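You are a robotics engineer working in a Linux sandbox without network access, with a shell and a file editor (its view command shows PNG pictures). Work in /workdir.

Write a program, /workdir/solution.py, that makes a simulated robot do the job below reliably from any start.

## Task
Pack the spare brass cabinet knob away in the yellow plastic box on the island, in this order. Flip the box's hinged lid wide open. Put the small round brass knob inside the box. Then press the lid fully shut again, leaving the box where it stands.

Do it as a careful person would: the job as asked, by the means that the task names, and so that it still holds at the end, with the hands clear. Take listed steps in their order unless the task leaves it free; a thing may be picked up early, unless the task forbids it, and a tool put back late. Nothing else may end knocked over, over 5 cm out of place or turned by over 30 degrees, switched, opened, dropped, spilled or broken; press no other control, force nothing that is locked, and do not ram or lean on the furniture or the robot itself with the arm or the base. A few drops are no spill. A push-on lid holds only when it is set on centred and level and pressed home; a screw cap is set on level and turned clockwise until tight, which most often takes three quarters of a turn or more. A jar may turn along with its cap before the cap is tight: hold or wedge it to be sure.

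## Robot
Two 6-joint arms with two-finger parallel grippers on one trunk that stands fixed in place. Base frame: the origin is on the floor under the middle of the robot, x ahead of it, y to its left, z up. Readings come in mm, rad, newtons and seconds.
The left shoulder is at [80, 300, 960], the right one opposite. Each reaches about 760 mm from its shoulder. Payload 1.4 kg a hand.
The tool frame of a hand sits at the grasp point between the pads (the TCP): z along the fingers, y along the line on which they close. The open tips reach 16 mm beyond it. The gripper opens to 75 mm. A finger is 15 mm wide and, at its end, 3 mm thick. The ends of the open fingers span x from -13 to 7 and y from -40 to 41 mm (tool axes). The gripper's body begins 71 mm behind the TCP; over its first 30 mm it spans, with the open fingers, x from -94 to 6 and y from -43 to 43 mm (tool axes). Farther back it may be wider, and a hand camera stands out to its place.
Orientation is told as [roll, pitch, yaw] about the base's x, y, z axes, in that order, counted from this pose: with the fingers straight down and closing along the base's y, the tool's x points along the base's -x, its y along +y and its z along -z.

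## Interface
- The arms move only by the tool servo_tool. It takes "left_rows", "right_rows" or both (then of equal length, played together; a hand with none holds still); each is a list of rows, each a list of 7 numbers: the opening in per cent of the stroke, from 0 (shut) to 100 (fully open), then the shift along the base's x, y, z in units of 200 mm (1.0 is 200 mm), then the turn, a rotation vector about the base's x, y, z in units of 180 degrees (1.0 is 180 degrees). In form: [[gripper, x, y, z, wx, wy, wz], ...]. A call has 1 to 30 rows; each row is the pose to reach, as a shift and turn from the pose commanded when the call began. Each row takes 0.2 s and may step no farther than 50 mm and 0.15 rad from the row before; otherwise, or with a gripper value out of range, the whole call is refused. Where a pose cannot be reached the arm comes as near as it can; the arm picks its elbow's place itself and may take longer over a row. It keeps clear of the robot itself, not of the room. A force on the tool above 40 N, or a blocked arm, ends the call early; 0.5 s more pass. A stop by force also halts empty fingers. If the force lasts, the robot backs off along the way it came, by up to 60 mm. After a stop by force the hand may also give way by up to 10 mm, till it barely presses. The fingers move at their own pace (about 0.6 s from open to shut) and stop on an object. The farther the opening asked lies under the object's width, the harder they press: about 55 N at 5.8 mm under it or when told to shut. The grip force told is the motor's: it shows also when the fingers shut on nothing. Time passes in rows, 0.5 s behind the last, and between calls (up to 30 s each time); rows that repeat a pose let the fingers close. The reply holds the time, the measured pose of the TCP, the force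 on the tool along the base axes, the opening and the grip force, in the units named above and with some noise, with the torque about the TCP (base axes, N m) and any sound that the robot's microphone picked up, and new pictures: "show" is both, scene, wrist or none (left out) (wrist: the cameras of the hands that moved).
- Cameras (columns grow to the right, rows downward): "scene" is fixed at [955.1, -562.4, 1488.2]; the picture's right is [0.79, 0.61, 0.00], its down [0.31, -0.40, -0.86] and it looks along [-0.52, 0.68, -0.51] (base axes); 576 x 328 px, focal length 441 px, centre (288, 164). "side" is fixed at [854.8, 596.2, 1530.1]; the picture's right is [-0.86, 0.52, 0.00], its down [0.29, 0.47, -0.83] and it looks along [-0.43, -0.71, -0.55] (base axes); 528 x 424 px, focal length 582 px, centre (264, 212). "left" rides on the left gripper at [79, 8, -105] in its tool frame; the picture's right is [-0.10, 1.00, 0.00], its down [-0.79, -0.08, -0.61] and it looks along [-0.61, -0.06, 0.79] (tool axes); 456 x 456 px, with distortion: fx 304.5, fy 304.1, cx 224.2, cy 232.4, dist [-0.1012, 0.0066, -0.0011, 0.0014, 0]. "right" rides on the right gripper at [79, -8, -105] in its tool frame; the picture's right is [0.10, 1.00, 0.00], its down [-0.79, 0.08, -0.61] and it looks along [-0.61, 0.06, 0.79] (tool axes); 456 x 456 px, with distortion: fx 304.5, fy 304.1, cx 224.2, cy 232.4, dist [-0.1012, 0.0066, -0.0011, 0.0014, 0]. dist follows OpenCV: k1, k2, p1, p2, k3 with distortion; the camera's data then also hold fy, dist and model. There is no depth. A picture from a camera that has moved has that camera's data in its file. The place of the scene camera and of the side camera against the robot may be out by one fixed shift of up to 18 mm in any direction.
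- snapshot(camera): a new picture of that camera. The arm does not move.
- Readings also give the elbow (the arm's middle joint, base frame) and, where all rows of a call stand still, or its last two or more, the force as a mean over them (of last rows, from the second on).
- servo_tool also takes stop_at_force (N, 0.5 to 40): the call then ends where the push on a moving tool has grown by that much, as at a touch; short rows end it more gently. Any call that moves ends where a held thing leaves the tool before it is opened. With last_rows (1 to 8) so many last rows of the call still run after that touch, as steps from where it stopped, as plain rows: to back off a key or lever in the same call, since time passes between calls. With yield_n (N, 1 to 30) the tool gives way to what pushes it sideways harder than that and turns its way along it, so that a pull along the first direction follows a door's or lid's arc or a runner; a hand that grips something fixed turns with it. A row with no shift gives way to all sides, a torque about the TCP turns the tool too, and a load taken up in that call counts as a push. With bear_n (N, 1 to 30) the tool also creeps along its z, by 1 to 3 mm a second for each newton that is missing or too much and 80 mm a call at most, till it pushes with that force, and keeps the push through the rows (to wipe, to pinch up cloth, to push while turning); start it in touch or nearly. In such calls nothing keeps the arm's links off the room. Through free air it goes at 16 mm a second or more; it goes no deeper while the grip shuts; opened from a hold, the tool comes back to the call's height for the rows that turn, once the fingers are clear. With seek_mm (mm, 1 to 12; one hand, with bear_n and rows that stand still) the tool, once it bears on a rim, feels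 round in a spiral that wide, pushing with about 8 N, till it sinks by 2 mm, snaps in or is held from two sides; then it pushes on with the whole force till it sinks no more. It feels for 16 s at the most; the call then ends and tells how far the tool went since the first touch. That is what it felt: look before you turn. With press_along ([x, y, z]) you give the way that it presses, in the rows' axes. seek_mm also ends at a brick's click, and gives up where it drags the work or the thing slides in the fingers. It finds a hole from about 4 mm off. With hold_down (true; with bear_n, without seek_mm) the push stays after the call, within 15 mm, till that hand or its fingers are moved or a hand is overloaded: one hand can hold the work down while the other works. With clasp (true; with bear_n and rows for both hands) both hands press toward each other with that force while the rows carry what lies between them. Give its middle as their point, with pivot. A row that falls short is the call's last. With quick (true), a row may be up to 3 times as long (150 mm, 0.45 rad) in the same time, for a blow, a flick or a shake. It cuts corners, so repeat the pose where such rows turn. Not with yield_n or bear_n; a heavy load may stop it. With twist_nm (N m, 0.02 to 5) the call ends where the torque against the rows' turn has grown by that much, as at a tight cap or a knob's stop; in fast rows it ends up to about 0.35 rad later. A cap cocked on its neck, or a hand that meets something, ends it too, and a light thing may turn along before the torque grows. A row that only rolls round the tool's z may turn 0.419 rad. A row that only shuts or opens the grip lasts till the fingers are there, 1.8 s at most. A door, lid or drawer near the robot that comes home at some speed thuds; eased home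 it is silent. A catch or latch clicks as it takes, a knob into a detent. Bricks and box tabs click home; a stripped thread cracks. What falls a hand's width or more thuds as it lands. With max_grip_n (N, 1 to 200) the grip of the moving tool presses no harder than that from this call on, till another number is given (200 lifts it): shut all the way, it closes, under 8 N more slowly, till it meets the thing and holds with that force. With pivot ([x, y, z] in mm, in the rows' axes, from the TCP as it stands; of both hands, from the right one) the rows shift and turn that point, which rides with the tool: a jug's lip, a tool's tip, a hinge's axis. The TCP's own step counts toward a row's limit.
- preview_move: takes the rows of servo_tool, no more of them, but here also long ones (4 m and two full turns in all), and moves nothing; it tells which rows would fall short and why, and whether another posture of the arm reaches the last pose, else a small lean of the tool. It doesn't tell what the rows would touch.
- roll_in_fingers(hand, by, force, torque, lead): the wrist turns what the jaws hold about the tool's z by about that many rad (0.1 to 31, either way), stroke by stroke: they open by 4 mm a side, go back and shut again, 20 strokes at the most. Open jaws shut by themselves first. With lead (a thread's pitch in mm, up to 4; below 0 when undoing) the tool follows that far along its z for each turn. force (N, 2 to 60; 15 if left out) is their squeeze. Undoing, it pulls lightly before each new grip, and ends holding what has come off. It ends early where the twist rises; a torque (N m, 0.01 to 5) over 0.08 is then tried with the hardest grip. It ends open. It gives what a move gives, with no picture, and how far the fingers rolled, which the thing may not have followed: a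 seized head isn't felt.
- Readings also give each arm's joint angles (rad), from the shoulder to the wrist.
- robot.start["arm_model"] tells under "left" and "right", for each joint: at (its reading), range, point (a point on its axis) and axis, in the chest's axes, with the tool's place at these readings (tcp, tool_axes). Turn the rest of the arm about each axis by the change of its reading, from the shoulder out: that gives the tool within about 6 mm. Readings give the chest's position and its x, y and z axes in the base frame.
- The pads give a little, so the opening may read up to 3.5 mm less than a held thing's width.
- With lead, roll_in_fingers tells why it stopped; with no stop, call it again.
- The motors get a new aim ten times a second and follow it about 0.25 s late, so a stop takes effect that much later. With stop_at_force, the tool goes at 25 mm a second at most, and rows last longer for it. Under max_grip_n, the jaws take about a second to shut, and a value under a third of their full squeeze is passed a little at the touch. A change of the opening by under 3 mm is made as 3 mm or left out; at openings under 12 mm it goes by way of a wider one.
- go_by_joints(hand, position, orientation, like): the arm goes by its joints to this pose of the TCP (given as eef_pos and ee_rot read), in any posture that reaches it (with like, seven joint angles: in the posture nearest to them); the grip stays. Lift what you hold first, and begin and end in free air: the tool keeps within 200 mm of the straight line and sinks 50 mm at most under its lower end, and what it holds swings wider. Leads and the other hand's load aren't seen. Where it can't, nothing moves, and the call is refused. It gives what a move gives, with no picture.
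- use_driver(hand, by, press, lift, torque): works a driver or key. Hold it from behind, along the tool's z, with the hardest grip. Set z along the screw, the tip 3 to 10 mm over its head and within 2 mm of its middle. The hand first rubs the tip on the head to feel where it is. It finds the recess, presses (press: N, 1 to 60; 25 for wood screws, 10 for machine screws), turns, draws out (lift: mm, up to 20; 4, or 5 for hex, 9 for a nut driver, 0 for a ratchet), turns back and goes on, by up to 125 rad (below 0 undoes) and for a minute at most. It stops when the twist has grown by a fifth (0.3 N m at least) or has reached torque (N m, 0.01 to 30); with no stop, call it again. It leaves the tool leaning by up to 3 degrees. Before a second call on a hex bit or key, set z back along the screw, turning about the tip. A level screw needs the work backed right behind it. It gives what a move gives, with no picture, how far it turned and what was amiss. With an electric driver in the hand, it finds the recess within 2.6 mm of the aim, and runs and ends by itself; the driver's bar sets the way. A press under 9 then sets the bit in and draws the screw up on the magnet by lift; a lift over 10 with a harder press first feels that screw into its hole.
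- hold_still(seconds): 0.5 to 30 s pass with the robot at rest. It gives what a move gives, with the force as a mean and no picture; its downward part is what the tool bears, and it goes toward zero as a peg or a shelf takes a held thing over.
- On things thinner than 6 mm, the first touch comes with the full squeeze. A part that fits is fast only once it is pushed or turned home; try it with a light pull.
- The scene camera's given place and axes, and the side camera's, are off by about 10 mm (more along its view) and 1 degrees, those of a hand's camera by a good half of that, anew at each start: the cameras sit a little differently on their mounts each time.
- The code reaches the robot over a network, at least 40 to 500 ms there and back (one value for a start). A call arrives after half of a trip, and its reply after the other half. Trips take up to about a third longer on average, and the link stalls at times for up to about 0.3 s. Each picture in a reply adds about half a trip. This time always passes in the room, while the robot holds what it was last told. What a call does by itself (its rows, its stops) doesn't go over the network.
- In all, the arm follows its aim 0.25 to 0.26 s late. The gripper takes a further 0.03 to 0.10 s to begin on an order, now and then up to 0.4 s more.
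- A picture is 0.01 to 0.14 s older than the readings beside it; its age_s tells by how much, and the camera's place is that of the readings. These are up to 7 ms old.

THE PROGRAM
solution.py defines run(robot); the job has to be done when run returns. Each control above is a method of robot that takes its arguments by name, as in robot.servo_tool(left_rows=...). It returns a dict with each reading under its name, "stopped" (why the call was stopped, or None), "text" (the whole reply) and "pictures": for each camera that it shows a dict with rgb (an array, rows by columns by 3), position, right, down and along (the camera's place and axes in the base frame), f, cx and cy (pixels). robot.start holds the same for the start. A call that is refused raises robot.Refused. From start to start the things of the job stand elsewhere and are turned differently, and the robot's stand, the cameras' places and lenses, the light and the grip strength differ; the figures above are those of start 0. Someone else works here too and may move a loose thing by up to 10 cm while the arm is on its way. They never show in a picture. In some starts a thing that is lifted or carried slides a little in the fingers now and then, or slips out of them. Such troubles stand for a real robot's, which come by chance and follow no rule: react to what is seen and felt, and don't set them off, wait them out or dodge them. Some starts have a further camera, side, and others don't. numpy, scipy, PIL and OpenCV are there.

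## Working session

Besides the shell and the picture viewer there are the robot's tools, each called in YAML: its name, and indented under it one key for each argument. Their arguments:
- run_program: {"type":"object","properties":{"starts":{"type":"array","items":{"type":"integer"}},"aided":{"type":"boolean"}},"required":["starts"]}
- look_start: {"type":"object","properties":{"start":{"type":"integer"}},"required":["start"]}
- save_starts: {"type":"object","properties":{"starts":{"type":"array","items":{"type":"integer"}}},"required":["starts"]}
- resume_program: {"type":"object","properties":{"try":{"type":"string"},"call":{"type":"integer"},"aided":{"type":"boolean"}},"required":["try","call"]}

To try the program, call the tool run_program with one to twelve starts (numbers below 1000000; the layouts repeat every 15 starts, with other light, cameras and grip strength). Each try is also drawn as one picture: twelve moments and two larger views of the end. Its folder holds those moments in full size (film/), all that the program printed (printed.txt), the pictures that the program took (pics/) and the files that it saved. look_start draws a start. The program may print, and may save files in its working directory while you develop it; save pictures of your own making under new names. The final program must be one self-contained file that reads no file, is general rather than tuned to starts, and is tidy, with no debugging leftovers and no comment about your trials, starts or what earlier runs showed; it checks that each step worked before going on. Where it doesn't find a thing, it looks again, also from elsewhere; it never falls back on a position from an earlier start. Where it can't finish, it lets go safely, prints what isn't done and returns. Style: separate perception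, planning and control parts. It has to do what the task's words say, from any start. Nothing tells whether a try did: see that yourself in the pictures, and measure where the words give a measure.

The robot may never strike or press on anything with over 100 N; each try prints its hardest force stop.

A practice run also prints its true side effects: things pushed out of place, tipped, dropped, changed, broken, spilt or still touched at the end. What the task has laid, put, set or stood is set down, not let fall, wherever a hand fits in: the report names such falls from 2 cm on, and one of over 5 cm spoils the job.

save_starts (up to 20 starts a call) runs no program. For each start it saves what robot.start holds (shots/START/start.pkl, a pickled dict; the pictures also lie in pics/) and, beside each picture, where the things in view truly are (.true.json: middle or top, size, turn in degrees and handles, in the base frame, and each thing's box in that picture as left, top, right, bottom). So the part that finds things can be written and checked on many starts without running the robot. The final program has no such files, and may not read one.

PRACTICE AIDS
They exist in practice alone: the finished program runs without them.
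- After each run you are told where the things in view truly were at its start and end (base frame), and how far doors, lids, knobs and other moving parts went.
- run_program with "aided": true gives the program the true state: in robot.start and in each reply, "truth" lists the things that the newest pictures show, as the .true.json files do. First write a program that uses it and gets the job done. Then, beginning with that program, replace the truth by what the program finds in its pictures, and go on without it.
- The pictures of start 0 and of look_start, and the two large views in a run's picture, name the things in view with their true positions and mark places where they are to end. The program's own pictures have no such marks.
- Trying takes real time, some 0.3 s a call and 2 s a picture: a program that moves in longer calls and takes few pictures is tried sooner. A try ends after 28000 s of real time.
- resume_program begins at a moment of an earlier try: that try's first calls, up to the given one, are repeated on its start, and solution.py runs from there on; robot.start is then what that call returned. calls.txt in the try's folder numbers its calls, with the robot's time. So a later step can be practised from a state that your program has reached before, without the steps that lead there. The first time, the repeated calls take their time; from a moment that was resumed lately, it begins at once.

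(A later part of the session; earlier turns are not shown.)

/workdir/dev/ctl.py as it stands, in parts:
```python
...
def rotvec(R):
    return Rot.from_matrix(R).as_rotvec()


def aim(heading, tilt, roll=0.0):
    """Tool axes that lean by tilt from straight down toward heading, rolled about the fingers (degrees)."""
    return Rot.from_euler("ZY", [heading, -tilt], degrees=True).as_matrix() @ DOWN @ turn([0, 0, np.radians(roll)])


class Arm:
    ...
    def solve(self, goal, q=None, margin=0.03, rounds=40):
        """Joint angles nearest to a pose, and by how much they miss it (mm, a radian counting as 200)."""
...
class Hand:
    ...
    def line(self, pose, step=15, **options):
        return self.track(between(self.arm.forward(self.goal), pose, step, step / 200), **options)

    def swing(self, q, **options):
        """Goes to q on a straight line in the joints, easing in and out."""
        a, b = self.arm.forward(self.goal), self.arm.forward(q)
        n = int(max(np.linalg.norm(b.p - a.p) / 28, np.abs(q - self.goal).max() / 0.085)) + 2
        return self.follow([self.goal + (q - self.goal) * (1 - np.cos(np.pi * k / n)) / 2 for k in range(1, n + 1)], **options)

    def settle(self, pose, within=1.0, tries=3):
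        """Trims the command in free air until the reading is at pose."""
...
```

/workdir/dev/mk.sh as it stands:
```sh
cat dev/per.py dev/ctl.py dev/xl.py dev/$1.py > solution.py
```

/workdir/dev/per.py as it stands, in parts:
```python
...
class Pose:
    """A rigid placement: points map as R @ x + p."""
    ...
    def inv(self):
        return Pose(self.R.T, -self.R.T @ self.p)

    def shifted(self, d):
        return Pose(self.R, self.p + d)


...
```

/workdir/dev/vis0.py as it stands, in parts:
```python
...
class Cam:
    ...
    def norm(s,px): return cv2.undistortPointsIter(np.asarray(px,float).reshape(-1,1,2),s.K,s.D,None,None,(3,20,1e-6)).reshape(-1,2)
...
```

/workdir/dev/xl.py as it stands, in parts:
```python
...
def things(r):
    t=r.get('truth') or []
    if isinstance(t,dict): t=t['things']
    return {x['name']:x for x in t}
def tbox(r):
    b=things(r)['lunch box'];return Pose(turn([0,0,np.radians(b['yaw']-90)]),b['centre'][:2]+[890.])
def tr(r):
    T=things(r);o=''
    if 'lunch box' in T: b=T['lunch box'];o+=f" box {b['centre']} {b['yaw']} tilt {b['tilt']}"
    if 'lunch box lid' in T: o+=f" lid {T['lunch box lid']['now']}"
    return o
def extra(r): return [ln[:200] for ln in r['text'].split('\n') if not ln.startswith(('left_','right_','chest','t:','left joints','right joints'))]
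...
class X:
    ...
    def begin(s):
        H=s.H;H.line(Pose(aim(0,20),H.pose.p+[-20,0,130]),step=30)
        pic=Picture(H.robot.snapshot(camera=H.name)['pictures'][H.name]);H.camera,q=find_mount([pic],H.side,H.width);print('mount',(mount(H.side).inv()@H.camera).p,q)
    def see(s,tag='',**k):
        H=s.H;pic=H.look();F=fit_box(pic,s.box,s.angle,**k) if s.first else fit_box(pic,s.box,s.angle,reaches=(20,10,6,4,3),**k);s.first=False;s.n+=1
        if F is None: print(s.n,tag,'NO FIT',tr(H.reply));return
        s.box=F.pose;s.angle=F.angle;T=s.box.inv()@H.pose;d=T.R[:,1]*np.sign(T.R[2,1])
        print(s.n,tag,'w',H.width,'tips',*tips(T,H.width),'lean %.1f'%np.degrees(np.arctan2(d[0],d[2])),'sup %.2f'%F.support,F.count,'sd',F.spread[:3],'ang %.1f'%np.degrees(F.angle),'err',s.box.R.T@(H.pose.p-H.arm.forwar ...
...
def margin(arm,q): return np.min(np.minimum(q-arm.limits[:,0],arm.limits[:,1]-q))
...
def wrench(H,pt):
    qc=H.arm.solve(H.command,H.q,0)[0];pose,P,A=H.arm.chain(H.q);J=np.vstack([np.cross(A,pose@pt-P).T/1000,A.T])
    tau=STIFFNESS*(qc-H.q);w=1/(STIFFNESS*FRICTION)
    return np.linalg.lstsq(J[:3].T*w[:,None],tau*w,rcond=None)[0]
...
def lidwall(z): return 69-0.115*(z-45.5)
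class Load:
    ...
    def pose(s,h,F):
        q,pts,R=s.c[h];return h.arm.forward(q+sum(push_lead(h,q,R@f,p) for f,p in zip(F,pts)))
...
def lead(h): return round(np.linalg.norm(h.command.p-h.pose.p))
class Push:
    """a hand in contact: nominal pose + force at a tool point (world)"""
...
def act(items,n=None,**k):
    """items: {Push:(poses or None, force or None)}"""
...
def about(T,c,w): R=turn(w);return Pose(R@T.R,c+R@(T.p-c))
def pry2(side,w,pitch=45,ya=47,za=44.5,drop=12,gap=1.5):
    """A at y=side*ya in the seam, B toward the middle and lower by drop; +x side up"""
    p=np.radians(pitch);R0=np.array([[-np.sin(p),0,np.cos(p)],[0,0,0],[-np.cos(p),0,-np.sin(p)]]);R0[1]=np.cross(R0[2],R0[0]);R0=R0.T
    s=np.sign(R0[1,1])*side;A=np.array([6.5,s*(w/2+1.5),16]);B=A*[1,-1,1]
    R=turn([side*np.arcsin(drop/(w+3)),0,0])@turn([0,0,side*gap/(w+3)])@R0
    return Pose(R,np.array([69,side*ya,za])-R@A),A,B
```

```bash
cd /workdir; cut -c1-260 $(ls -d runs/* | tail -1)/printed.txt | head -16
```

```text
mount [ 4.6 -7.1  5.2] 6.8525060113703375
mount [-1.3 -6.8 -1. ] 6.607882589609965
1 far w 21.9 tips [140.4   5.5 103.4] [138.2 -20.6 112.9] lean -12.8 sup 0.99 193 sd [0.2 0.4 0.6] ang 0.0 err [ 1.  -1.2  1. ] g 0.1  box [515.0, 65.0, 911.0] -163.0 tilt 0 lid -0.0 
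2 near w 21.9 tips [106.7 -25.4  55.7] [104.7 -51.2  66. ] lean -11.0 sup 0.85 163 sd [0.5 1.2 1.4] ang 0.0 err [-1.3 -0.4  0.6] g 0.0  box [515.0, 65.0, 911.0] -163.0 tilt 0 lid -0.0 
1 bfar w 0.0 tips [-131.    -2.3   97.6] [-133.1   -7.9   97.7] lean -85.9 sup 0.70 157 sd [0.4 0.2 0.2] ang 0.0 err [ 0.9 -0.3  3. ] g 40.0  box [515.0, 65.0, 911.0] -163.0 tilt 0 lid -0.0 
2 bnear w 0.0 tips [-105.5  -22.7   68.7] [-107.7  -28.3   68.9] lean -85.3 sup 0.83 125 sd [0.5 0.4 0.6] ang 0.0 err [ 0.9 -2.   4.3] g 40.3  box [515.0, 65.0, 911.0] -163.0 tilt 0 lid -0.0 
touch A [ 73.3 -51.7  47.8] B [ 75.1 -28.4  38.7] back [-67.6 -30.8  48.1] F [-3.3 -1.2 -1.6] M [-0.1  0.  -0.2] Fb [-0.6  2.2 -0.5] 7 8  box [514.0, 69.0, 912.0] -162.0 tilt 0 lid -0.0
N A [ 71.4 -49.7  46.8] B [ 73.2 -26.4  37.8] back [-65.9 -27.1  49.3] F [-5.2  0.5 -1.1] M [-0.3 -0.4  0.4] Fb [ 4.8 -0.8 -0.8] 19 27  box [513.0, 70.0, 912.0] -165.0 tilt 0 lid -0.0
N17 A [ 67.  -47.6  45.9] B [ 69.1 -24.5  36.7] back [-59.8 -16.7  44.8] F [-15.   1.  -2.] M [-0.3 -0.   0.9] Fb [14.8 -2.1 -2.3] 54 79  box [508.0, 71.0, 912.0] -170.0 tilt 0 lid -0.0
tw 3 A [ 66.6 -50.8  44.3] B [ 68.7 -27.3  36.1] back [-59.8 -16.7  44.8] F [-13.5   1.7  -0.9] M [-0.9 -1.5  1. ] Fb [14.8 -2.1 -2.3] 53 79  box [508.0, 71.0, 912.0] -170.0 tilt 0 lid 0.0
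tw 6 A [ 66.6 -51.8  44.5] B [ 68.7 -28.1  37. ] back [-59.8 -16.7  44.8] F [-12.6   2.3  -0.2] M [-1.2 -3.1  0. ] Fb [14.8 -2.1 -2.3] 53 79  box [508.0, 71.0, 912.0] -170.0 tilt 0 lid 0.0
tw 9 A [ 66.8 -52.6  44.3] B [ 69.  -28.5  37.9] back [-59.8 -16.7  44.8] F [-13.2   1.6  -0.5] M [-2.  -1.6 -0.9] Fb [14.8 -2.1 -2.3] 53 79  box [508.0, 71.0, 912.0] -170.0 tilt 0 lid -0.0
tw 11 A [ 67.  -52.8  43.9] B [ 69.2 -28.4  38.6] back [-59.8 -16.7  44.8] F [-13.2   1.8  -0.6] M [-1.9 -1.7 -1.2] Fb [14.8 -2.1 -2.3] 52 79  box [508.0, 71.0, 912.0] -170.0 tilt 0 lid -0.0
tw 14 A [ 66.9 -48.3  37. ] B [ 69.3 -23.7  33.5] back [-59.8 -16.7  44.8] F [-13.3   1.    0.1] M [-1.4 -0.9 -0.7] Fb [14.8 -2.1 -2.3] 52 79  box [508.0, 72.0, 912.0] -170.0 tilt 0 lid -0.0
tw 17 A [ 68.9 -41.5  22.7] B [ 71.1 -16.7  21.6] back [-59.8 -16.7  44.8] F [-13.1   0.6   1.4] M [-1.  -1.8 -0.2] Fb [14.8 -2.1 -2.3] 56 79  box [508.0, 74.0, 912.0] -169.0 tilt 0 lid -0.0
unload A [ 73.5 -50.   31.7] B [ 75.2 -25.   30.7] back [-70.1 -30.   45.2] F [-0.1  0.1  1.4] M [-0.5 -1.   0.5] Fb [-0.   0.2  0.5] 12 9  box [509.0, 72.0, 912.0] -168.0 tilt 0 lid -0.0
```

```bash
cd /workdir; cat > dev/e23.py <<'E'
def run(robot,w=27):
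    b0=tbox(robot.start);near='left' if b0.R[1,0]>0 else 'right'
    x=X(robot,near);H=x.H;x.begin();y=X(robot,'right' if near=='left' else 'left');B=y.H;y.begin()
    c=[]
    for side in (1,-1):
        T,A,Bp=pry2(side,w,za=48,ya=48,drop=9,gap=2.3);r=[H.arm.solve(x.box@about(T,T@A,[-side*f,0,0])) for f in (0,0.5)];c.append((min(margin(H.arm,q)-e for q,e in r),side))
    side=max(c)[1];T,A,Bp=pry2(side,w,za=48,ya=48,drop=9,gap=2.3);print(c)
    pb=np.array([-6.5,0,16])
    for tt in (50,55,60,65,70):
        Rb=aim(0,tt);Tb=Pose(Rb,np.array([-lidwall(57),side*33,57])-Rb@pb);q,e=B.arm.solve(y.box@Tb)
        if e<0.5 and B.arm.solve(y.box@Tb.shifted([15,0,10]))[1]<0.5: break
    print('back',tt,e,q)
    H.swing(H.arm.solve(x.box@T.shifted([70,-30*side,70]))[0],opening=w);x.see('far')
    H.line(x.box@T.shifted([45,-20*side,25]));x.see('near',tilt=0.02,yaw=0.02)
    B.swing(B.arm.solve(y.box@Tb.shifted([-70,0,50]))[0],opening=70);y.see('bfar')
    B.line(y.box@Tb.shifted([-35,0,15]));y.see('bnear')
    g=y.box@Tb.shifted([-8,0,0]);B.line(g,step=6);B.settle(g)
    g=x.box@T.shifted([12,0,0]);H.line(g,step=6);H.settle(g);keep=x.box;kb=y.box
    B.line(kb@Tb,step=2);H.line(keep@T,step=2)
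    a,b=Push(H,A),Push(B,pb)
    def show(tag):
        Tm=keep.inv()@H.pose;p=Tm@A;print(tag,'A',p,'B',Tm@Bp,'back',kb.inv()@B.pose@pb,'F',keep.R.T@wrench(H,A),'M',keep.R.T@H.reply[near+'_wrist_torque']*10,'Fb',kb.R.T@wrench(B,pb),lead(H),lead(B),tr(H.reply),*extra(H.reply));return p
    show('touch');la=lb=0
    for N in (5,9,13,17,17):
        act({a:(None,keep.R@[-N,la,-0.5-0.15*N]),b:(None,kb.R@[N-0.5,lb,-0.4*N])},show='wrist' if N==17 else 'none');p0=show(f'N{N}')
        la=-0.25*(p0[1]-(T@A)[1]);lb=-0.25*((kb.inv()@B.pose@pb)[1]-(Tb@pb)[1])
    yaw=rotvec(b0.R.T@tbox(H.reply).R)[2]-np.arctan2(*((keep.inv()@H.pose).R@(Bp-A)*-side)[[0,1]])*-1+np.arctan2(*(T.R@(Bp-A)*-side)[[0,1]])*-1
    print('yaw fix',np.degrees(yaw));T=about(T,T@A,[0,0,yaw]);ph=0
    for k in range(16):
        act({a:([keep@about(T,T@A,[-side*(ph+d),0,0]).shifted([0,0,-min(3,(ph+d)*10)]) for d in (.022,.045)],None)},show='wrist');ph+=.045;p=show(f'tw {np.degrees(ph):.0f}')
        if things(H.reply)['lunch box lid']['now']>4 or things(H.reply)['lunch box']['tilt']>3 or np.linalg.norm(p-p0)>12: break
    act({a:(None,np.zeros(3)),b:(None,np.zeros(3))},show='both');show('unload')
    B.line(B.pose.shifted(kb.R@[-30,0,30]));H.line(H.pose.shifted(keep.R@[30,0,5]),show='both',step=4);show('end')
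E
sh dev/mk.sh e23
```

```text
(no output)
```

run_program:
  starts: [4,8]
  aided: true

```text
start 4: the program ran to its end; ended at 60 s after 41 calls; force stops 0; side effects: none; picture: runs/026_start4/film.png
truly, at the start (base frame, mm): lunch box lid middle [440.0, -27.0, 957.0], turned to -0.0 degrees (shut 0.0, open 105.0); brass cabinet knob middle [570.0, -206.0, 903.0], turned 2.0 degrees; lunch box middle [440.0, -30.0, 911.0], turned 170.0 degrees; shelf edge with loose banding middle [710.0, 350.0, 899.0], turned 90.0 degrees; undrilled drawer front middle [740.0, -320.0, 899.0], turned 88.0 degrees
truly, at the end (base frame, mm): lunch box lid middle [437.0, -29.0, 960.0], turned to 2.6 degrees (shut 0.0, open 105.0); brass cabinet knob middle [570.0, -206.0, 903.0], turned 2.0 degrees; lunch box middle [437.0, -31.0, 912.0], turned 169.0 degrees; patched filler panel middle [740.0, 30.0, 899.0], turned 92.0 degrees; shelf edge with loose banding middle [710.0, 350.0, 899.0], turned 90.0 degrees; undrilled drawer front middle [740.0, -320.0, 899.0], turned 88.0 degrees
truly, parts that move: lunch box lid turns from 0 (shut) to 105 (open) degrees: -0 at the start, -0 to 4.8 on the way, 2.6 at the end
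 M [-0.  -0.3 -2.3] Fb [13.9 -0.2 -4.1] 39 41  box [440.0, -30.0, 912.0] 169.0 tilt 0 lid -0.0
yaw fix -0.5831468278894023
tw 3 A [65.  47.4 46.5] B [66.8 18.4 38.9] back [-66.1  36.2  50.6] F [-16.    0.2  -3.2] M [ 0.6  1.  -2.3] Fb [13.9 -0.2 -4.1] 42 41  box [440.0, -30.0, 912.0] 169.0 tilt 0 lid -0.0
tw 5 A [65.  47.7 46.2] B [66.8 18.4 40.1] back [-66.1  36.2  50.6] F [-15.9   0.7  -3.2] M [ 0.1  1.  -2.2] Fb [13.9 -0.2 -4.1] 42 41  box [440.0, -30.0, 912.0] 169.0 tilt 0 lid -0.0
tw 8 A [65.2 49.5 46. ] B [66.8 19.9 41. ] back [-66.1  36.2  50.6] F [-16.5  -0.1  -3.7] M [ 1.1  0.3 -1.7] Fb [13.9 -0.2 -4.1] 41 41  box [440.0, -30.0, 912.0] 169.0 tilt 0 lid -0.0
tw 10 A [65.3 48.5 45.1] B [67.  18.8 41.3] back [-66.1  36.2  50.6] F [-16.3  -0.3  -3.5] M [ 0.5  0.9 -2.2] Fb [13.9 -0.2 -4.1] 42 41  box [440.0, -30.0, 912.0] 169.0 tilt 0 lid -0.0
tw 13 A [65.4 48.4 44.1] B [67.2 18.6 41.6] back [-66.1  36.2  50.6] F [-16.3  -0.   -3.4] M [ 0.5  1.4 -2.8] Fb [13.9 -0.2 -4.1] 43 41  box [440.0, -30.0, 912.0] 169.0 tilt 0 lid -0.0
tw 15 A [64.8 48.7 42.7] B [66.8 18.9 41. ] back [-66.1  36.2  50.6] F [-16.    0.3  -3.3] M [ 2.5  1.3 -2. ] Fb [13.9 -0.2 -4.1] 43 41  box [440.0, -30.0, 912.0] 169.0 tilt 0 lid 0.1
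tw 18 A [65.  49.  42.9] B [67.5 19.1 42.1] back [-66.1  36.2  50.6] F [-15.5   1.5  -3.5] M [ 3.8  1.7 -1.8] Fb [13.9 -0.2 -4.1] 43 41  box [439.0, -30.0, 912.0] 169.0 tilt 0 lid 0.2
tw 21 A [64.9 48.5 42.7] B [67.4 18.6 43. ] back [-66.1  36.2  50.6] F [-15.6   1.3  -3.7] M [ 3.4  0.7 -0.3] Fb [13.9 -0.2 -4.1] 44 41  box [439.0, -30.0, 912.0] 169.0 tilt 0 lid 0.7
tw 23 A [63.8 48.5 44.3] B [65.8 18.7 47.1] back [-66.1  36.2  50.6] F [-15.    1.   -3.1] M [ 0.7 -2.2 -0. ] Fb [13.9 -0.2 -4.1] 43 41  box [439.0, -30.0, 912.0] 169.0 tilt 0 lid 2.9
tw 26 A [63.5 48.5 44.3] B [65.4 18.9 48.4] back [-66.1  36.2  50.6] F [-14.9   0.9  -3.1] M [0.4 0.2 0.4] Fb [13.9 -0.2 -4.1] 43 41  box [439.0, -30.0, 912.0] 169.0 tilt 0 lid 3.6
tw 28 A [63.1 48.6 44.4] B [65.1 19.1 49.9] back [-66.1  36.2  50.6] F [-14.9   1.2  -3.4] M [ 0.4 -0.4  0.1] Fb [13.9 -0.2 -4.1] 43 41  box [439.0, -30.0, 912.0] 169.0 tilt 0 lid 4.4
unload A [66.5 48.2 44.2] B [68.4 18.9 50.1] back [-70.5  34.9  48.7] F [ 0.9  0.7 -0.2] M [0.  0.6 0.3] Fb [-0.8  0.3  2. ] 3 9  box [437.0, -30.0, 912.0] 169.0 tilt 0 lid 4.8
end A [97.  48.2 50.1] B [98.9 18.9 56.1] back [-101.    33.9   79.2] F [1.3 0.5 1.1] M [-0.2 -1.   0.8] Fb [-1.7  0.5  2.4] 4 7  box [437.0, -31.0, 912.0] 169.0 tilt 0 lid 2.6

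start 8: the program ran to its end; ended at 66 s after 46 calls; force stops 0; side effects: none; picture: runs/026_start8/film.png
truly, at the start (base frame, mm): lunch box lid middle [455.0, -11.0, 957.0], turned to -0.0 degrees (shut 0.0, open 105.0); brass cabinet knob middle [513.0, -233.0, 903.0], turned 25.0 degrees; lunch box middle [454.0, -8.0, 911.0], turned 21.0 degrees; shelf edge with loose banding middle [710.0, 350.0, 899.0], turned 90.0 degrees; undrilled drawer front middle [740.0, -320.0, 899.0], turned 88.0 degrees
truly, at the end (base frame, mm): lunch box lid middle [455.0, -7.0, 957.0], turned to -0.0 degrees (shut 0.0, open 105.0); brass cabinet knob middle [513.0, -233.0, 903.0], turned 26.0 degrees; lunch box middle [454.0, -4.0, 912.0], turned 21.0 degrees; patched filler panel middle [740.0, 30.0, 899.0], turned 92.0 degrees; undrilled drawer front middle [740.0, -320.0, 899.0], turned 88.0 degrees; shelf edge with loose banding middle [710.0, 350.0, 899.0], turned 90.0 degrees
truly, parts that move: lunch box lid turns from 0 (shut) to 105 (open) degrees: -0 at the start, -0 to -0 on the way, -0 at the end
 47 49  box [453.0, -6.0, 912.0] 20.0 tilt 0 lid -0.0
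tw 15 A [ 60.9 -51.5  24. ] B [ 61.2 -21.6  22. ] back [-69.  -36.5  48.3] F [-10.9  -0.3   3. ] M [-0.3 -1.9  1.2] Fb [14.2  0.3 -4.2] 51 49  box [453.0, -6.0, 912.0] 20.0 tilt 0 lid -0.0
tw 18 A [ 60.6 -52.   23.6] B [ 60.8 -22.   22.6] back [-69.  -36.5  48.3] F [-10.5  -0.2   3.2] M [-0.4 -1.8  0.2] Fb [14.2  0.3 -4.2] 51 49  box [453.0, -6.0, 912.0] 20.0 tilt 0 lid -0.0
tw 21 A [ 60.8 -52.   23.7] B [ 61.2 -22.   24. ] back [-69.  -36.5  48.3] F [-10.5  -0.6   3.2] M [-0.3 -1.7 -0. ] Fb [14.2  0.3 -4.2] 51 49  box [453.0, -6.0, 912.0] 20.0 tilt 0 lid -0.0
tw 23 A [ 61.  -53.5  24. ] B [ 61.6 -23.6  25.2] back [-69.  -36.5  48.3] F [-10.5  -0.5   3. ] M [-0.7 -2.4 -1.2] Fb [14.2  0.3 -4.2] 51 49  box [453.0, -6.0, 912.0] 20.0 tilt 0 lid -0.0
tw 26 A [ 61.1 -53.7  24. ] B [ 61.7 -23.8  26.4] back [-69.  -36.5  48.3] F [-10.9  -0.8   2.5] M [-0.9 -2.3 -1.5] Fb [14.2  0.3 -4.2] 51 49  box [453.0, -6.0, 912.0] 20.0 tilt 0 lid -0.0
tw 28 A [ 61.1 -53.8  23.4] B [ 61.8 -24.1  27.1] back [-69.  -36.5  48.3] F [-10.5  -1.1   2.9] M [-0.7 -2.3 -1.8] Fb [14.2  0.3 -4.2] 51 49  box [453.0, -6.0, 912.0] 20.0 tilt 0 lid -0.0
tw 31 A [ 61.5 -54.4  23.7] B [ 62.2 -24.8  28.5] back [-69.  -36.5  48.3] F [-11.   -0.8   2.3] M [-0.5 -2.2 -2.5] Fb [14.2  0.3 -4.2] 51 49  box [453.0, -6.0, 912.0] 20.0 tilt 0 lid -0.0
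tw 34 A [ 61.4 -55.3  23.7] B [ 62.2 -26.   29.7] back [-69.  -36.5  48.3] F [-10.8  -1.3   2.4] M [-1.4 -2.3 -2.3] Fb [14.2  0.3 -4.2] 51 49  box [453.0, -6.0, 912.0] 20.0 tilt 0 lid -0.0
tw 36 A [ 61.5 -55.1  23.4] B [ 62.3 -26.   30.6] back [-69.  -36.5  48.3] F [-10.7  -1.4   2.5] M [-1.  -2.2 -2.4] Fb [14.2  0.3 -4.2] 51 49  box [453.0, -6.0, 912.0] 20.0 tilt 0 lid -0.0
tw 39 A [ 62.2 -56.3  23.3] B [ 62.9 -27.5  31.7] back [-69.  -36.5  48.3] F [-11.1  -0.8   2.4] M [-1.  -1.7 -2.6] Fb [14.2  0.3 -4.2] 52 49  box [453.0, -6.0, 912.0] 20.0 tilt 0 lid -0.0
tw 41 A [ 62.2 -56.5  22. ] B [ 62.8 -28.   31.6] back [-69.  -36.5  48.3] F [-11.   -0.9   2.6] M [-1.7 -3.7 -3.2] Fb [14.2  0.3 -4.2] 52 49  box [453.0, -6.0, 912.0] 20.0 tilt 0 lid -0.0
unload A [ 71.7 -51.6  32.7] B [ 72.6 -23.9  44.2] back [-69.5 -34.   50.1] F [ 0.8 -0.3  2.7] M [-0.6 -1.3 -0.5] Fb [-1.4 -0.4  2. ] 15 7  box [455.0, -7.0, 913.0] 21.0 tilt 2 lid 0.0
end A [103.6 -52.   36.9] B [104.6 -24.3  48.4] back [-99.8 -33.2  83.7] F [ 0.5 -0.9  0.1] M [ 0.2  0.4 -0.4] Fb [-1.1 -0.3  1.6] 3 4  box [454.0, -4.0, 912.0] 21.0 tilt 0 lid -0.0
```

```bash
cd /workdir; for d in $(ls -d runs/* | tail -2); do echo $d; cut -c1-250 $d/printed.txt | head -30; done
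```

```text
runs/026_start4
mount [ 2.3  2.8 11.7] 6.838488775634972
mount [ 7.6 -6.7 -6.3] 5.937405024052169
[(np.float64(0.27518870094260783), 1), (np.float64(-9.380354910745472), -1)]
back 50 0.019057720608247355 [ 0.3  0.1  2.   0.6  0.8 -0.9]
1 far w 27.6 tips [140.3  -6.1 107. ] [135.7  26.5 113.6] lean -34.6 sup 1.00 200 sd [0.2 0.2 0.2] ang 0.0 err [0.  1.7 1.2] g 0.1  box [440.0, -30.0, 911.0] 170.0 tilt 0 lid -0.0 
2 near w 27.6 tips [117.    0.1  65. ] [114.2  32.   75. ] lean -15.8 sup 0.97 190 sd [0.2 0.3 0.4] ang 0.0 err [0.4 1.4 3. ] g 0.0  box [440.0, -30.0, 911.0] 170.0 tilt 0 lid -0.0 
1 bfar w 69.9 tips [-144.8   70.2  102. ] [-143.6   -5.7  104.2] lean 27.7 sup 0.60 124 sd [0.5 0.4 0.5] ang 0.0 err [ 1.4 -0.8 -0.8] g 0.0  box [440.0, -30.0, 911.0] 170.0 tilt 0 lid -0.0 
2 bnear w 69.9 tips [-112.2   -3.8   59.1] [-113.9   72.1   60.2] lean -56.6 sup 0.81 131 sd [0.5 0.2 0.7] ang 0.0 err [-0.2  1.1 -3.1] g 0.2  box [440.0, -30.0, 911.0] 170.0 tilt 0 lid -0.0 
touch A [69.1 48.4 45.1] B [71.4 19.9 36.1] back [-67.7  31.9  56.1] F [-1.1 -0.3  0.2] M [ 0.2 -0.7 -0.4] Fb [ 1.2 -0.1 -1.6] 6 4  box [440.0, -30.0, 912.0] 169.0 tilt 0 lid -0.0
N5 A [68.  49.3 46.2] B [70.1 20.7 37.1] back [-66.5  32.6  57.1] F [-4.4 -0.3 -0.8] M [ 0.  -0.2 -0.7] Fb [ 4.   0.2 -1.8] 11 10  box [440.0, -30.0, 912.0] 169.0 tilt 0 lid -0.0
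N9 A [66.9 48.4 46.3] B [69.  19.8 37.4] back [-66.6  37.   52.7] F [-8.1 -0.4 -1.4] M [ 0.3 -0.5 -1. ] Fb [ 6.8  0.2 -2. ] 20 21  box [440.0, -30.0, 912.0] 169.0 tilt 0 lid -0.0
N13 A [65.9 48.2 46.7] B [68.  19.6 37.8] back [-66.5  36.   50.9] F [-11.5   0.2  -1.7] M [-0.1  0.  -1.9] Fb [10.4 -0.5 -2.9] 30 31  box [440.0, -30.0, 912.0] 169.0 tilt 0 lid -0.0
N17 A [65.3 48.5 47.1] B [67.3 20.  38.1] back [-66.1  36.2  50.7] F [-15.1   0.1  -2.2] M [-0.5  0.1 -1.7] Fb [13.9 -0.2 -4.1] 39 41  box [440.0, -30.0, 912.0] 169.0 tilt 0 lid -0.0
N17 A [65.2 48.3 47.2] B [67.3 19.7 38.2] back [-66.1  36.2  50.6] F [-15.1   0.1  -2.2] M [-0.  -0.3 -2.3] Fb [13.9 -0.2 -4.1] 39 41  box [440.0, -30.0, 912.0] 169.0 tilt 0 lid -0.0
yaw fix -0.5831468278894023
tw 3 A [65.  47.4 46.5] B [66.8 18.4 38.9] back [-66.1  36.2  50.6] F [-16.    0.2  -3.2] M [ 0.6  1.  -2.3] Fb [13.9 -0.2 -4.1] 42 41  box [440.0, -30.0, 912.0] 169.0 tilt 0 lid -0.0
tw 5 A [65.  47.7 46.2] B [66.8 18.4 40.1] back [-66.1  36.2  50.6] F [-15.9   0.7  -3.2] M [ 0.1  1.  -2.2] Fb [13.9 -0.2 -4.1] 42 41  box [440.0, -30.0, 912.0] 169.0 tilt 0 lid -0.0
tw 8 A [65.2 49.5 46. ] B [66.8 19.9 41. ] back [-66.1  36.2  50.6] F [-16.5  -0.1  -3.7] M [ 1.1  0.3 -1.7] Fb [13.9 -0.2 -4.1] 41 41  box [440.0, -30.0, 912.0] 169.0 tilt 0 lid -0.0
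tw 10 A [65.3 48.5 45.1] B [67.  18.8 41.3] back [-66.1  36.2  50.6] F [-16.3  -0.3  -3.5] M [ 0.5  0.9 -2.2] Fb [13.9 -0.2 -4.1] 42 41  box [440.0, -30.0, 912.0] 169.0 tilt 0 lid -0.0
tw 13 A [65.4 48.4 44.1] B [67.2 18.6 41.6] back [-66.1  36.2  50.6] F [-16.3  -0.   -3.4] M [ 0.5  1.4 -2.8] Fb [13.9 -0.2 -4.1] 43 41  box [440.0, -30.0, 912.0] 169.0 tilt 0 lid -0.0
tw 15 A [64.8 48.7 42.7] B [66.8 18.9 41. ] back [-66.1  36.2  50.6] F [-16.    0.3  -3.3] M [ 2.5  1.3 -2. ] Fb [13.9 -0.2 -4.1] 43 41  box [440.0, -30.0, 912.0] 169.0 tilt 0 lid 0.1
tw 18 A [65.  49.  42.9] B [67.5 19.1 42.1] back [-66.1  36.2  50.6] F [-15.5   1.5  -3.5] M [ 3.8  1.7 -1.8] Fb [13.9 -0.2 -4.1] 43 41  box [439.0, -30.0, 912.0] 169.0 tilt 0 lid 0.2
tw 21 A [64.9 48.5 42.7] B [67.4 18.6 43. ] back [-66.1  36.2  50.6] F [-15.6   1.3  -3.7] M [ 3.4  0.7 -0.3] Fb [13.9 -0.2 -4.1] 44 41  box [439.0, -30.0, 912.0] 169.0 tilt 0 lid 0.7
tw 23 A [63.8 48.5 44.3] B [65.8 18.7 47.1] back [-66.1  36.2  50.6] F [-15.    1.   -3.1] M [ 0.7 -2.2 -0. ] Fb [13.9 -0.2 -4.1] 43 41  box [439.0, -30.0, 912.0] 169.0 tilt 0 lid 2.9
tw 26 A [63.5 48.5 44.3] B [65.4 18.9 48.4] back [-66.1  36.2  50.6] F [-14.9   0.9  -3.1] M [0.4 0.2 0.4] Fb [13.9 -0.2 -4.1] 43 41  box [439.0, -30.0, 912.0] 169.0 tilt 0 lid 3.6
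tw 28 A [63.1 48.6 44.4] B [65.1 19.1 49.9] back [-66.1  36.2  50.6] F [-14.9   1.2  -3.4] M [ 0.4 -0.4  0.1] Fb [13.9 -0.2 -4.1] 43 41  box [439.0, -30.0, 912.0] 169.0 tilt 0 lid 4.4
unload A [66.5 48.2 44.2] B [68.4 18.9 50.1] back [-70.5  34.9  48.7] F [ 0.9  0.7 -0.2] M [0.  0.6 0.3] Fb [-0.8  0.3  2. ] 3 9  box [437.0, -30.0, 912.0] 169.0 tilt 0 lid 4.8
end A [97.  48.2 50.1] B [98.9 18.9 56.1] back [-101.    33.9   79.2] F [1.3 0.5 1.1] M [-0.2 -1.   0.8] Fb [-1.7  0.5  2.4] 4 7  box [437.0, -31.0, 912.0] 169.0 tilt 0 lid 2.6
runs/026_start8
mount [3.7 0.8 5.7] 6.233374383714308
mount [ 1.3 -2.8  1.7] 7.46847094154181
[(np.float64(-49.35377243363205), 1), (np.float64(-17.603476005056933), -1)]
back 50 0.004477949924916696 [ 0.5  0.1  2.   0.3  1.  -0.5]
1 far w 27.5 tips [128.5  -0.6  96.3] [119.6 -32.9  97.7] lean -80.9 sup 0.96 206 sd [0.2 0.2 0.2] ang 0.0 err [-0.5 -0.8  1. ] g 0.2  box [454.0, -8.0, 911.0] 21.0 tilt 0 lid -0.0 
2 near w 27.5 tips [105.8  -9.7  49.6] [ 98.2 -41.7  55.7] lean -50.9 sup 0.83 183 sd [0.2 0.4 0.5] ang 0.0 err [-1.5 -2.9 -2.7] g 0.1  box [454.0, -8.0, 911.0] 21.0 tilt 0 lid -0.0 
1 bfar w 70.1 tips [-150.     2.1   88.6] [-148.7  -73.9   92.3] lean 18.5 sup 0.91 197 sd [0.4 0.2 0.1] ang 0.0 err [-0.3 -1.7 -4.5] g 0.0  box [454.0, -8.0, 911.0] 21.0 tilt 0 lid -0.0 
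2 bnear w 70.1 tips [-111.6    3.6   58.9] [-111.4  -72.5   58.9] lean 83.8 sup 0.92 199 sd [0.3 0.2 0.1] ang 0.0 err [ 0.  -2.1 -2.6] g 0.1  box [454.0, -8.0, 911.0] 21.0 tilt 0 lid -0.0 
touch A [ 68.  -48.3  40.2] B [ 72.7 -19.4  33.7] back [-66.9 -32.7  55.9] F [-2.8  0.1 -0.6] M [0.3 1.  0.1] Fb [ 1.1  0.3 -1.1] 8 4  box [454.0, -7.0, 912.0] 20.0 tilt 0 lid -0.0
N5 A [ 65.4 -51.4  35.9] B [ 69.9 -22.6  29. ] back [-67.9 -33.8  54.3] F [-5.6 -0.3 -0.8] M [1.  0.6 0.7] Fb [ 3.9 -0.1 -1.1] 18 12  box [453.0, -6.0, 912.0] 20.0 tilt 0 lid -0.0
N9 A [ 63.8 -50.3  34. ] B [ 68.1 -21.4  27.2] back [-67.9 -34.4  53.9] F [-8.9  0.3 -1. ] M [0.8 0.9 0.7] Fb [ 7.6 -0.  -2.4] 28 23  box [453.0, -6.0, 912.0] 20.0 tilt 0 lid -0.0
N13 A [ 61.6 -49.9  31.9] B [ 66.  -21.   25.1] back [-69.  -35.8  50.6] F [-11.8  -0.7  -0.7] M [0.6 1.7 1.2] Fb [10.6 -0.  -3. ] 38 36  box [453.0, -5.0, 912.0] 20.0 tilt 0 lid -0.0
N17 A [ 60.5 -50.8  30.1] B [ 64.7 -21.9  23.3] back [-68.9 -36.4  48.6] F [-15.2  -0.4  -1. ] M [1.3 0.1 1.5] Fb [14.2  0.1 -4.2] 49 48  box [453.0, -5.0, 912.0] 20.0 tilt 0 lid -0.0
N17 A [ 60.5 -50.8  29.9] B [ 64.7 -21.9  22.9] back [-69.  -36.5  48.3] F [-15.2  -0.   -1. ] M [1.7 0.  1.5] Fb [14.2  0.3 -4.2] 49 49  box [453.0, -5.0, 912.0] 20.0 tilt 0 lid -0.0
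yaw fix 2.508946303214738
tw 3 A [ 60.3 -52.3  26.3] B [ 63.2 -23.1  20.4] back [-69.  -36.5  48.3] F [-14.   -0.4  -0. ] M [-1.  -1.2  1.3] Fb [14.2  0.3 -4.2] 48 49  box [453.0, -5.0, 912.0] 20.0 tilt 0 lid -0.0
tw 5 A [ 60.4 -51.3  26.1] B [ 62.7 -21.9  20.8] back [-69.  -36.5  48.3] F [-12.8  -0.3   0.8] M [ 0.4 -1.   1.6] Fb [14.2  0.3 -4.2] 46 49  box [453.0, -5.0, 912.0] 20.0 tilt 0 lid -0.0
tw 8 A [ 60.4 -49.8  25.7] B [ 62.  -20.2  21.4] back [-69.  -36.5  48.3] F [-12.4  -0.1   1.3] M [ 0.3 -0.7  2.2] Fb [14.2  0.3 -4.2] 47 49  box [453.0, -5.0, 912.0] 20.0 tilt 0 lid -0.0
tw 10 A [ 60.9 -50.3  26.7] B [ 61.9 -20.5  23. ] back [-69.  -36.5  48.3] F [-12.1  -0.    2. ] M [ 0.1 -1.9  1.6] Fb [14.2  0.3 -4.2] 47 49  box [453.0, -5.0, 912.0] 20.0 tilt 0 lid -0.0
tw 13 A [ 61.2 -49.7  28. ] B [ 61.7 -19.8  25.1] back [-69.  -36.5  48.3] F [-11.6  -0.1   2.3] M [ 0.3 -2.1  1.4] Fb [14.2  0.3 -4.2] 47 49  box [453.0, -6.0, 912.0] 20.0 tilt 0 lid -0.0
tw 15 A [ 60.9 -51.5  24. ] B [ 61.2 -21.6  22. ] back [-69.  -36.5  48.3] F [-10.9  -0.3   3. ] M [-0.3 -1.9  1.2] Fb [14.2  0.3 -4.2] 51 49  box [453.0, -6.0, 912.0] 20.0 tilt 0 lid -0.0
tw 18 A [ 60.6 -52.   23.6] B [ 60.8 -22.   22.6] back [-69.  -36.5  48.3] F [-10.5  -0.2   3.2] M [-0.4 -1.8  0.2] Fb [14.2  0.3 -4.2] 51 49  box [453.0, -6.0, 912.0] 20.0 tilt 0 lid -0.0
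tw 21 A [ 60.8 -52.   23.7] B [ 61.2 -22.   24. ] back [-69.  -36.5  48.3] F [-10.5  -0.6   3.2] M [-0.3 -1.7 -0. ] Fb [14.2  0.3 -4.2] 51 49  box [453.0, -6.0, 912.0] 20.0 tilt 0 lid -0.0
tw 23 A [ 61.  -53.5  24. ] B [ 61.6 -23.6  25.2] back [-69.  -36.5  48.3] F [-10.5  -0.5   3. ] M [-0.7 -2.4 -1.2] Fb [14.2  0.3 -4.2] 51 49  box [453.0, -6.0, 912.0] 20.0 tilt 0 lid -0.0
tw 26 A [ 61.1 -53.7  24. ] B [ 61.7 -23.8  26.4] back [-69.  -36.5  48.3] F [-10.9  -0.8   2.5] M [-0.9 -2.3 -1.5] Fb [14.2  0.3 -4.2] 51 49  box [453.0, -6.0, 912.0] 20.0 tilt 0 lid -0.0
tw 28 A [ 61.1 -53.8  23.4] B [ 61.8 -24.1  27.1] back [-69.  -36.5  48.3] F [-10.5  -1.1   2.9] M [-0.7 -2.3 -1.8] Fb [14.2  0.3 -4.2] 51 49  box [453.0, -6.0, 912.0] 20.0 tilt 0 lid -0.0
tw 31 A [ 61.5 -54.4  23.7] B [ 62.2 -24.8  28.5] back [-69.  -36.5  48.3] F [-11.   -0.8   2.3] M [-0.5 -2.2 -2.5] Fb [14.2  0.3 -4.2] 51 49  box [453.0, -6.0, 912.0] 20.0 tilt 0 lid -0.0
tw 34 A [ 61.4 -55.3  23.7] B [ 62.2 -26.   29.7] back [-69.  -36.5  48.3] F [-10.8  -1.3   2.4] M [-1.4 -2.3 -2.3] Fb [14.2  0.3 -4.2] 51 49  box [453.0, -6.0, 912.0] 20.0 tilt 0 lid -0.0
tw 36 A [ 61.5 -55.1  23.4] B [ 62.3 -26.   30.6] back [-69.  -36.5  48.3] F [-10.7  -1.4   2.5] M [-1.  -2.2 -2.4] Fb [14.2  0.3 -4.2] 51 49  box [453.0, -6.0, 912.0] 20.0 tilt 0 lid -0.0
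tw 39 A [ 62.2 -56.3  23.3] B [ 62.9 -27.5  31.7] back [-69.  -36.5  48.3] F [-11.1  -0.8   2.4] M [-1.  -1.7 -2.6] Fb [14.2  0.3 -4.2] 52 49  box [453.0, -6.0, 912.0] 20.0 tilt 0 lid -0.0
```

```bash
cd /workdir; ls; ls dev; ls runs | tail -20; wc -l dev/*.py
```

```text
dev
pics
runs
shots
solution.py
start0
col.py
crop.py
ctl.py
e1.py
e10.py
e11.py
e12.py
e13.py
e14.py
e15.py
e16.py
e17.py
e18.py
e19.py
e2.py
e20.py
e21.py
e22.py
e23.py
e3.py
e4.py
e5.py
e6.py
e7.py
e8.py
e9.py
explib.py
fit2.py
fitshape.py
geo.py
kin.py
m.png
m1.png
m2.png
m3.png
mk.sh
mont.py
per.py
reach.py
s1.py
s2.py
stiff.py
t1.py
t2.py
t3.py
t4.py
t5.py
t6.py
t7.py
t8.py
tr.py
views.pkl
vis0.py
vt.py
xl.py
z.py
008_start13
009_start13
010_start6
011_start13
012_start13
013_start6
014_start6
015_start6
016_start6
017_start6
018_start6
019_start6
020_start6
021_start6
022_start6
023_start6
024_start6
025_start6
026_start4
026_start8
    11 dev/col.py
    11 dev/crop.py
   192 dev/ctl.py
    10 dev/e1.py
    42 dev/e10.py
    25 dev/e11.py
    26 dev/e12.py
    20 dev/e13.py
    21 dev/e14.py
    16 dev/e15.py
    27 dev/e16.py
    17 dev/e17.py
    23 dev/e18.py
    27 dev/e19.py
    15 dev/e2.py
    26 dev/e20.py
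    26 dev/e21.py
    21 dev/e22.py
    33 dev/e23.py
    14 dev/e3.py
    17 dev/e4.py
    14 dev/e5.py
    12 dev/e6.py
    24 dev/e7.py
    10 dev/e8.py
    16 dev/e9.py
    88 dev/explib.py
    95 dev/fit2.py
    56 dev/fitshape.py
    20 dev/geo.py
    40 dev/kin.py
    12 dev/mont.py
   298 dev/per.py
    12 dev/reach.py
    33 dev/s1.py
    22 dev/s2.py
    11 dev/stiff.py
    12 dev/t1.py
    19 dev/t2.py
    12 dev/t3.py
    41 dev/t4.py
    30 dev/t5.py
     9 dev/t6.py
    10 dev/t7.py
     6 dev/t8.py
    10 dev/tr.py
    27 dev/vis0.py
    15 dev/vt.py
   130 dev/xl.py
     5 dev/z.py
  1709 total
```

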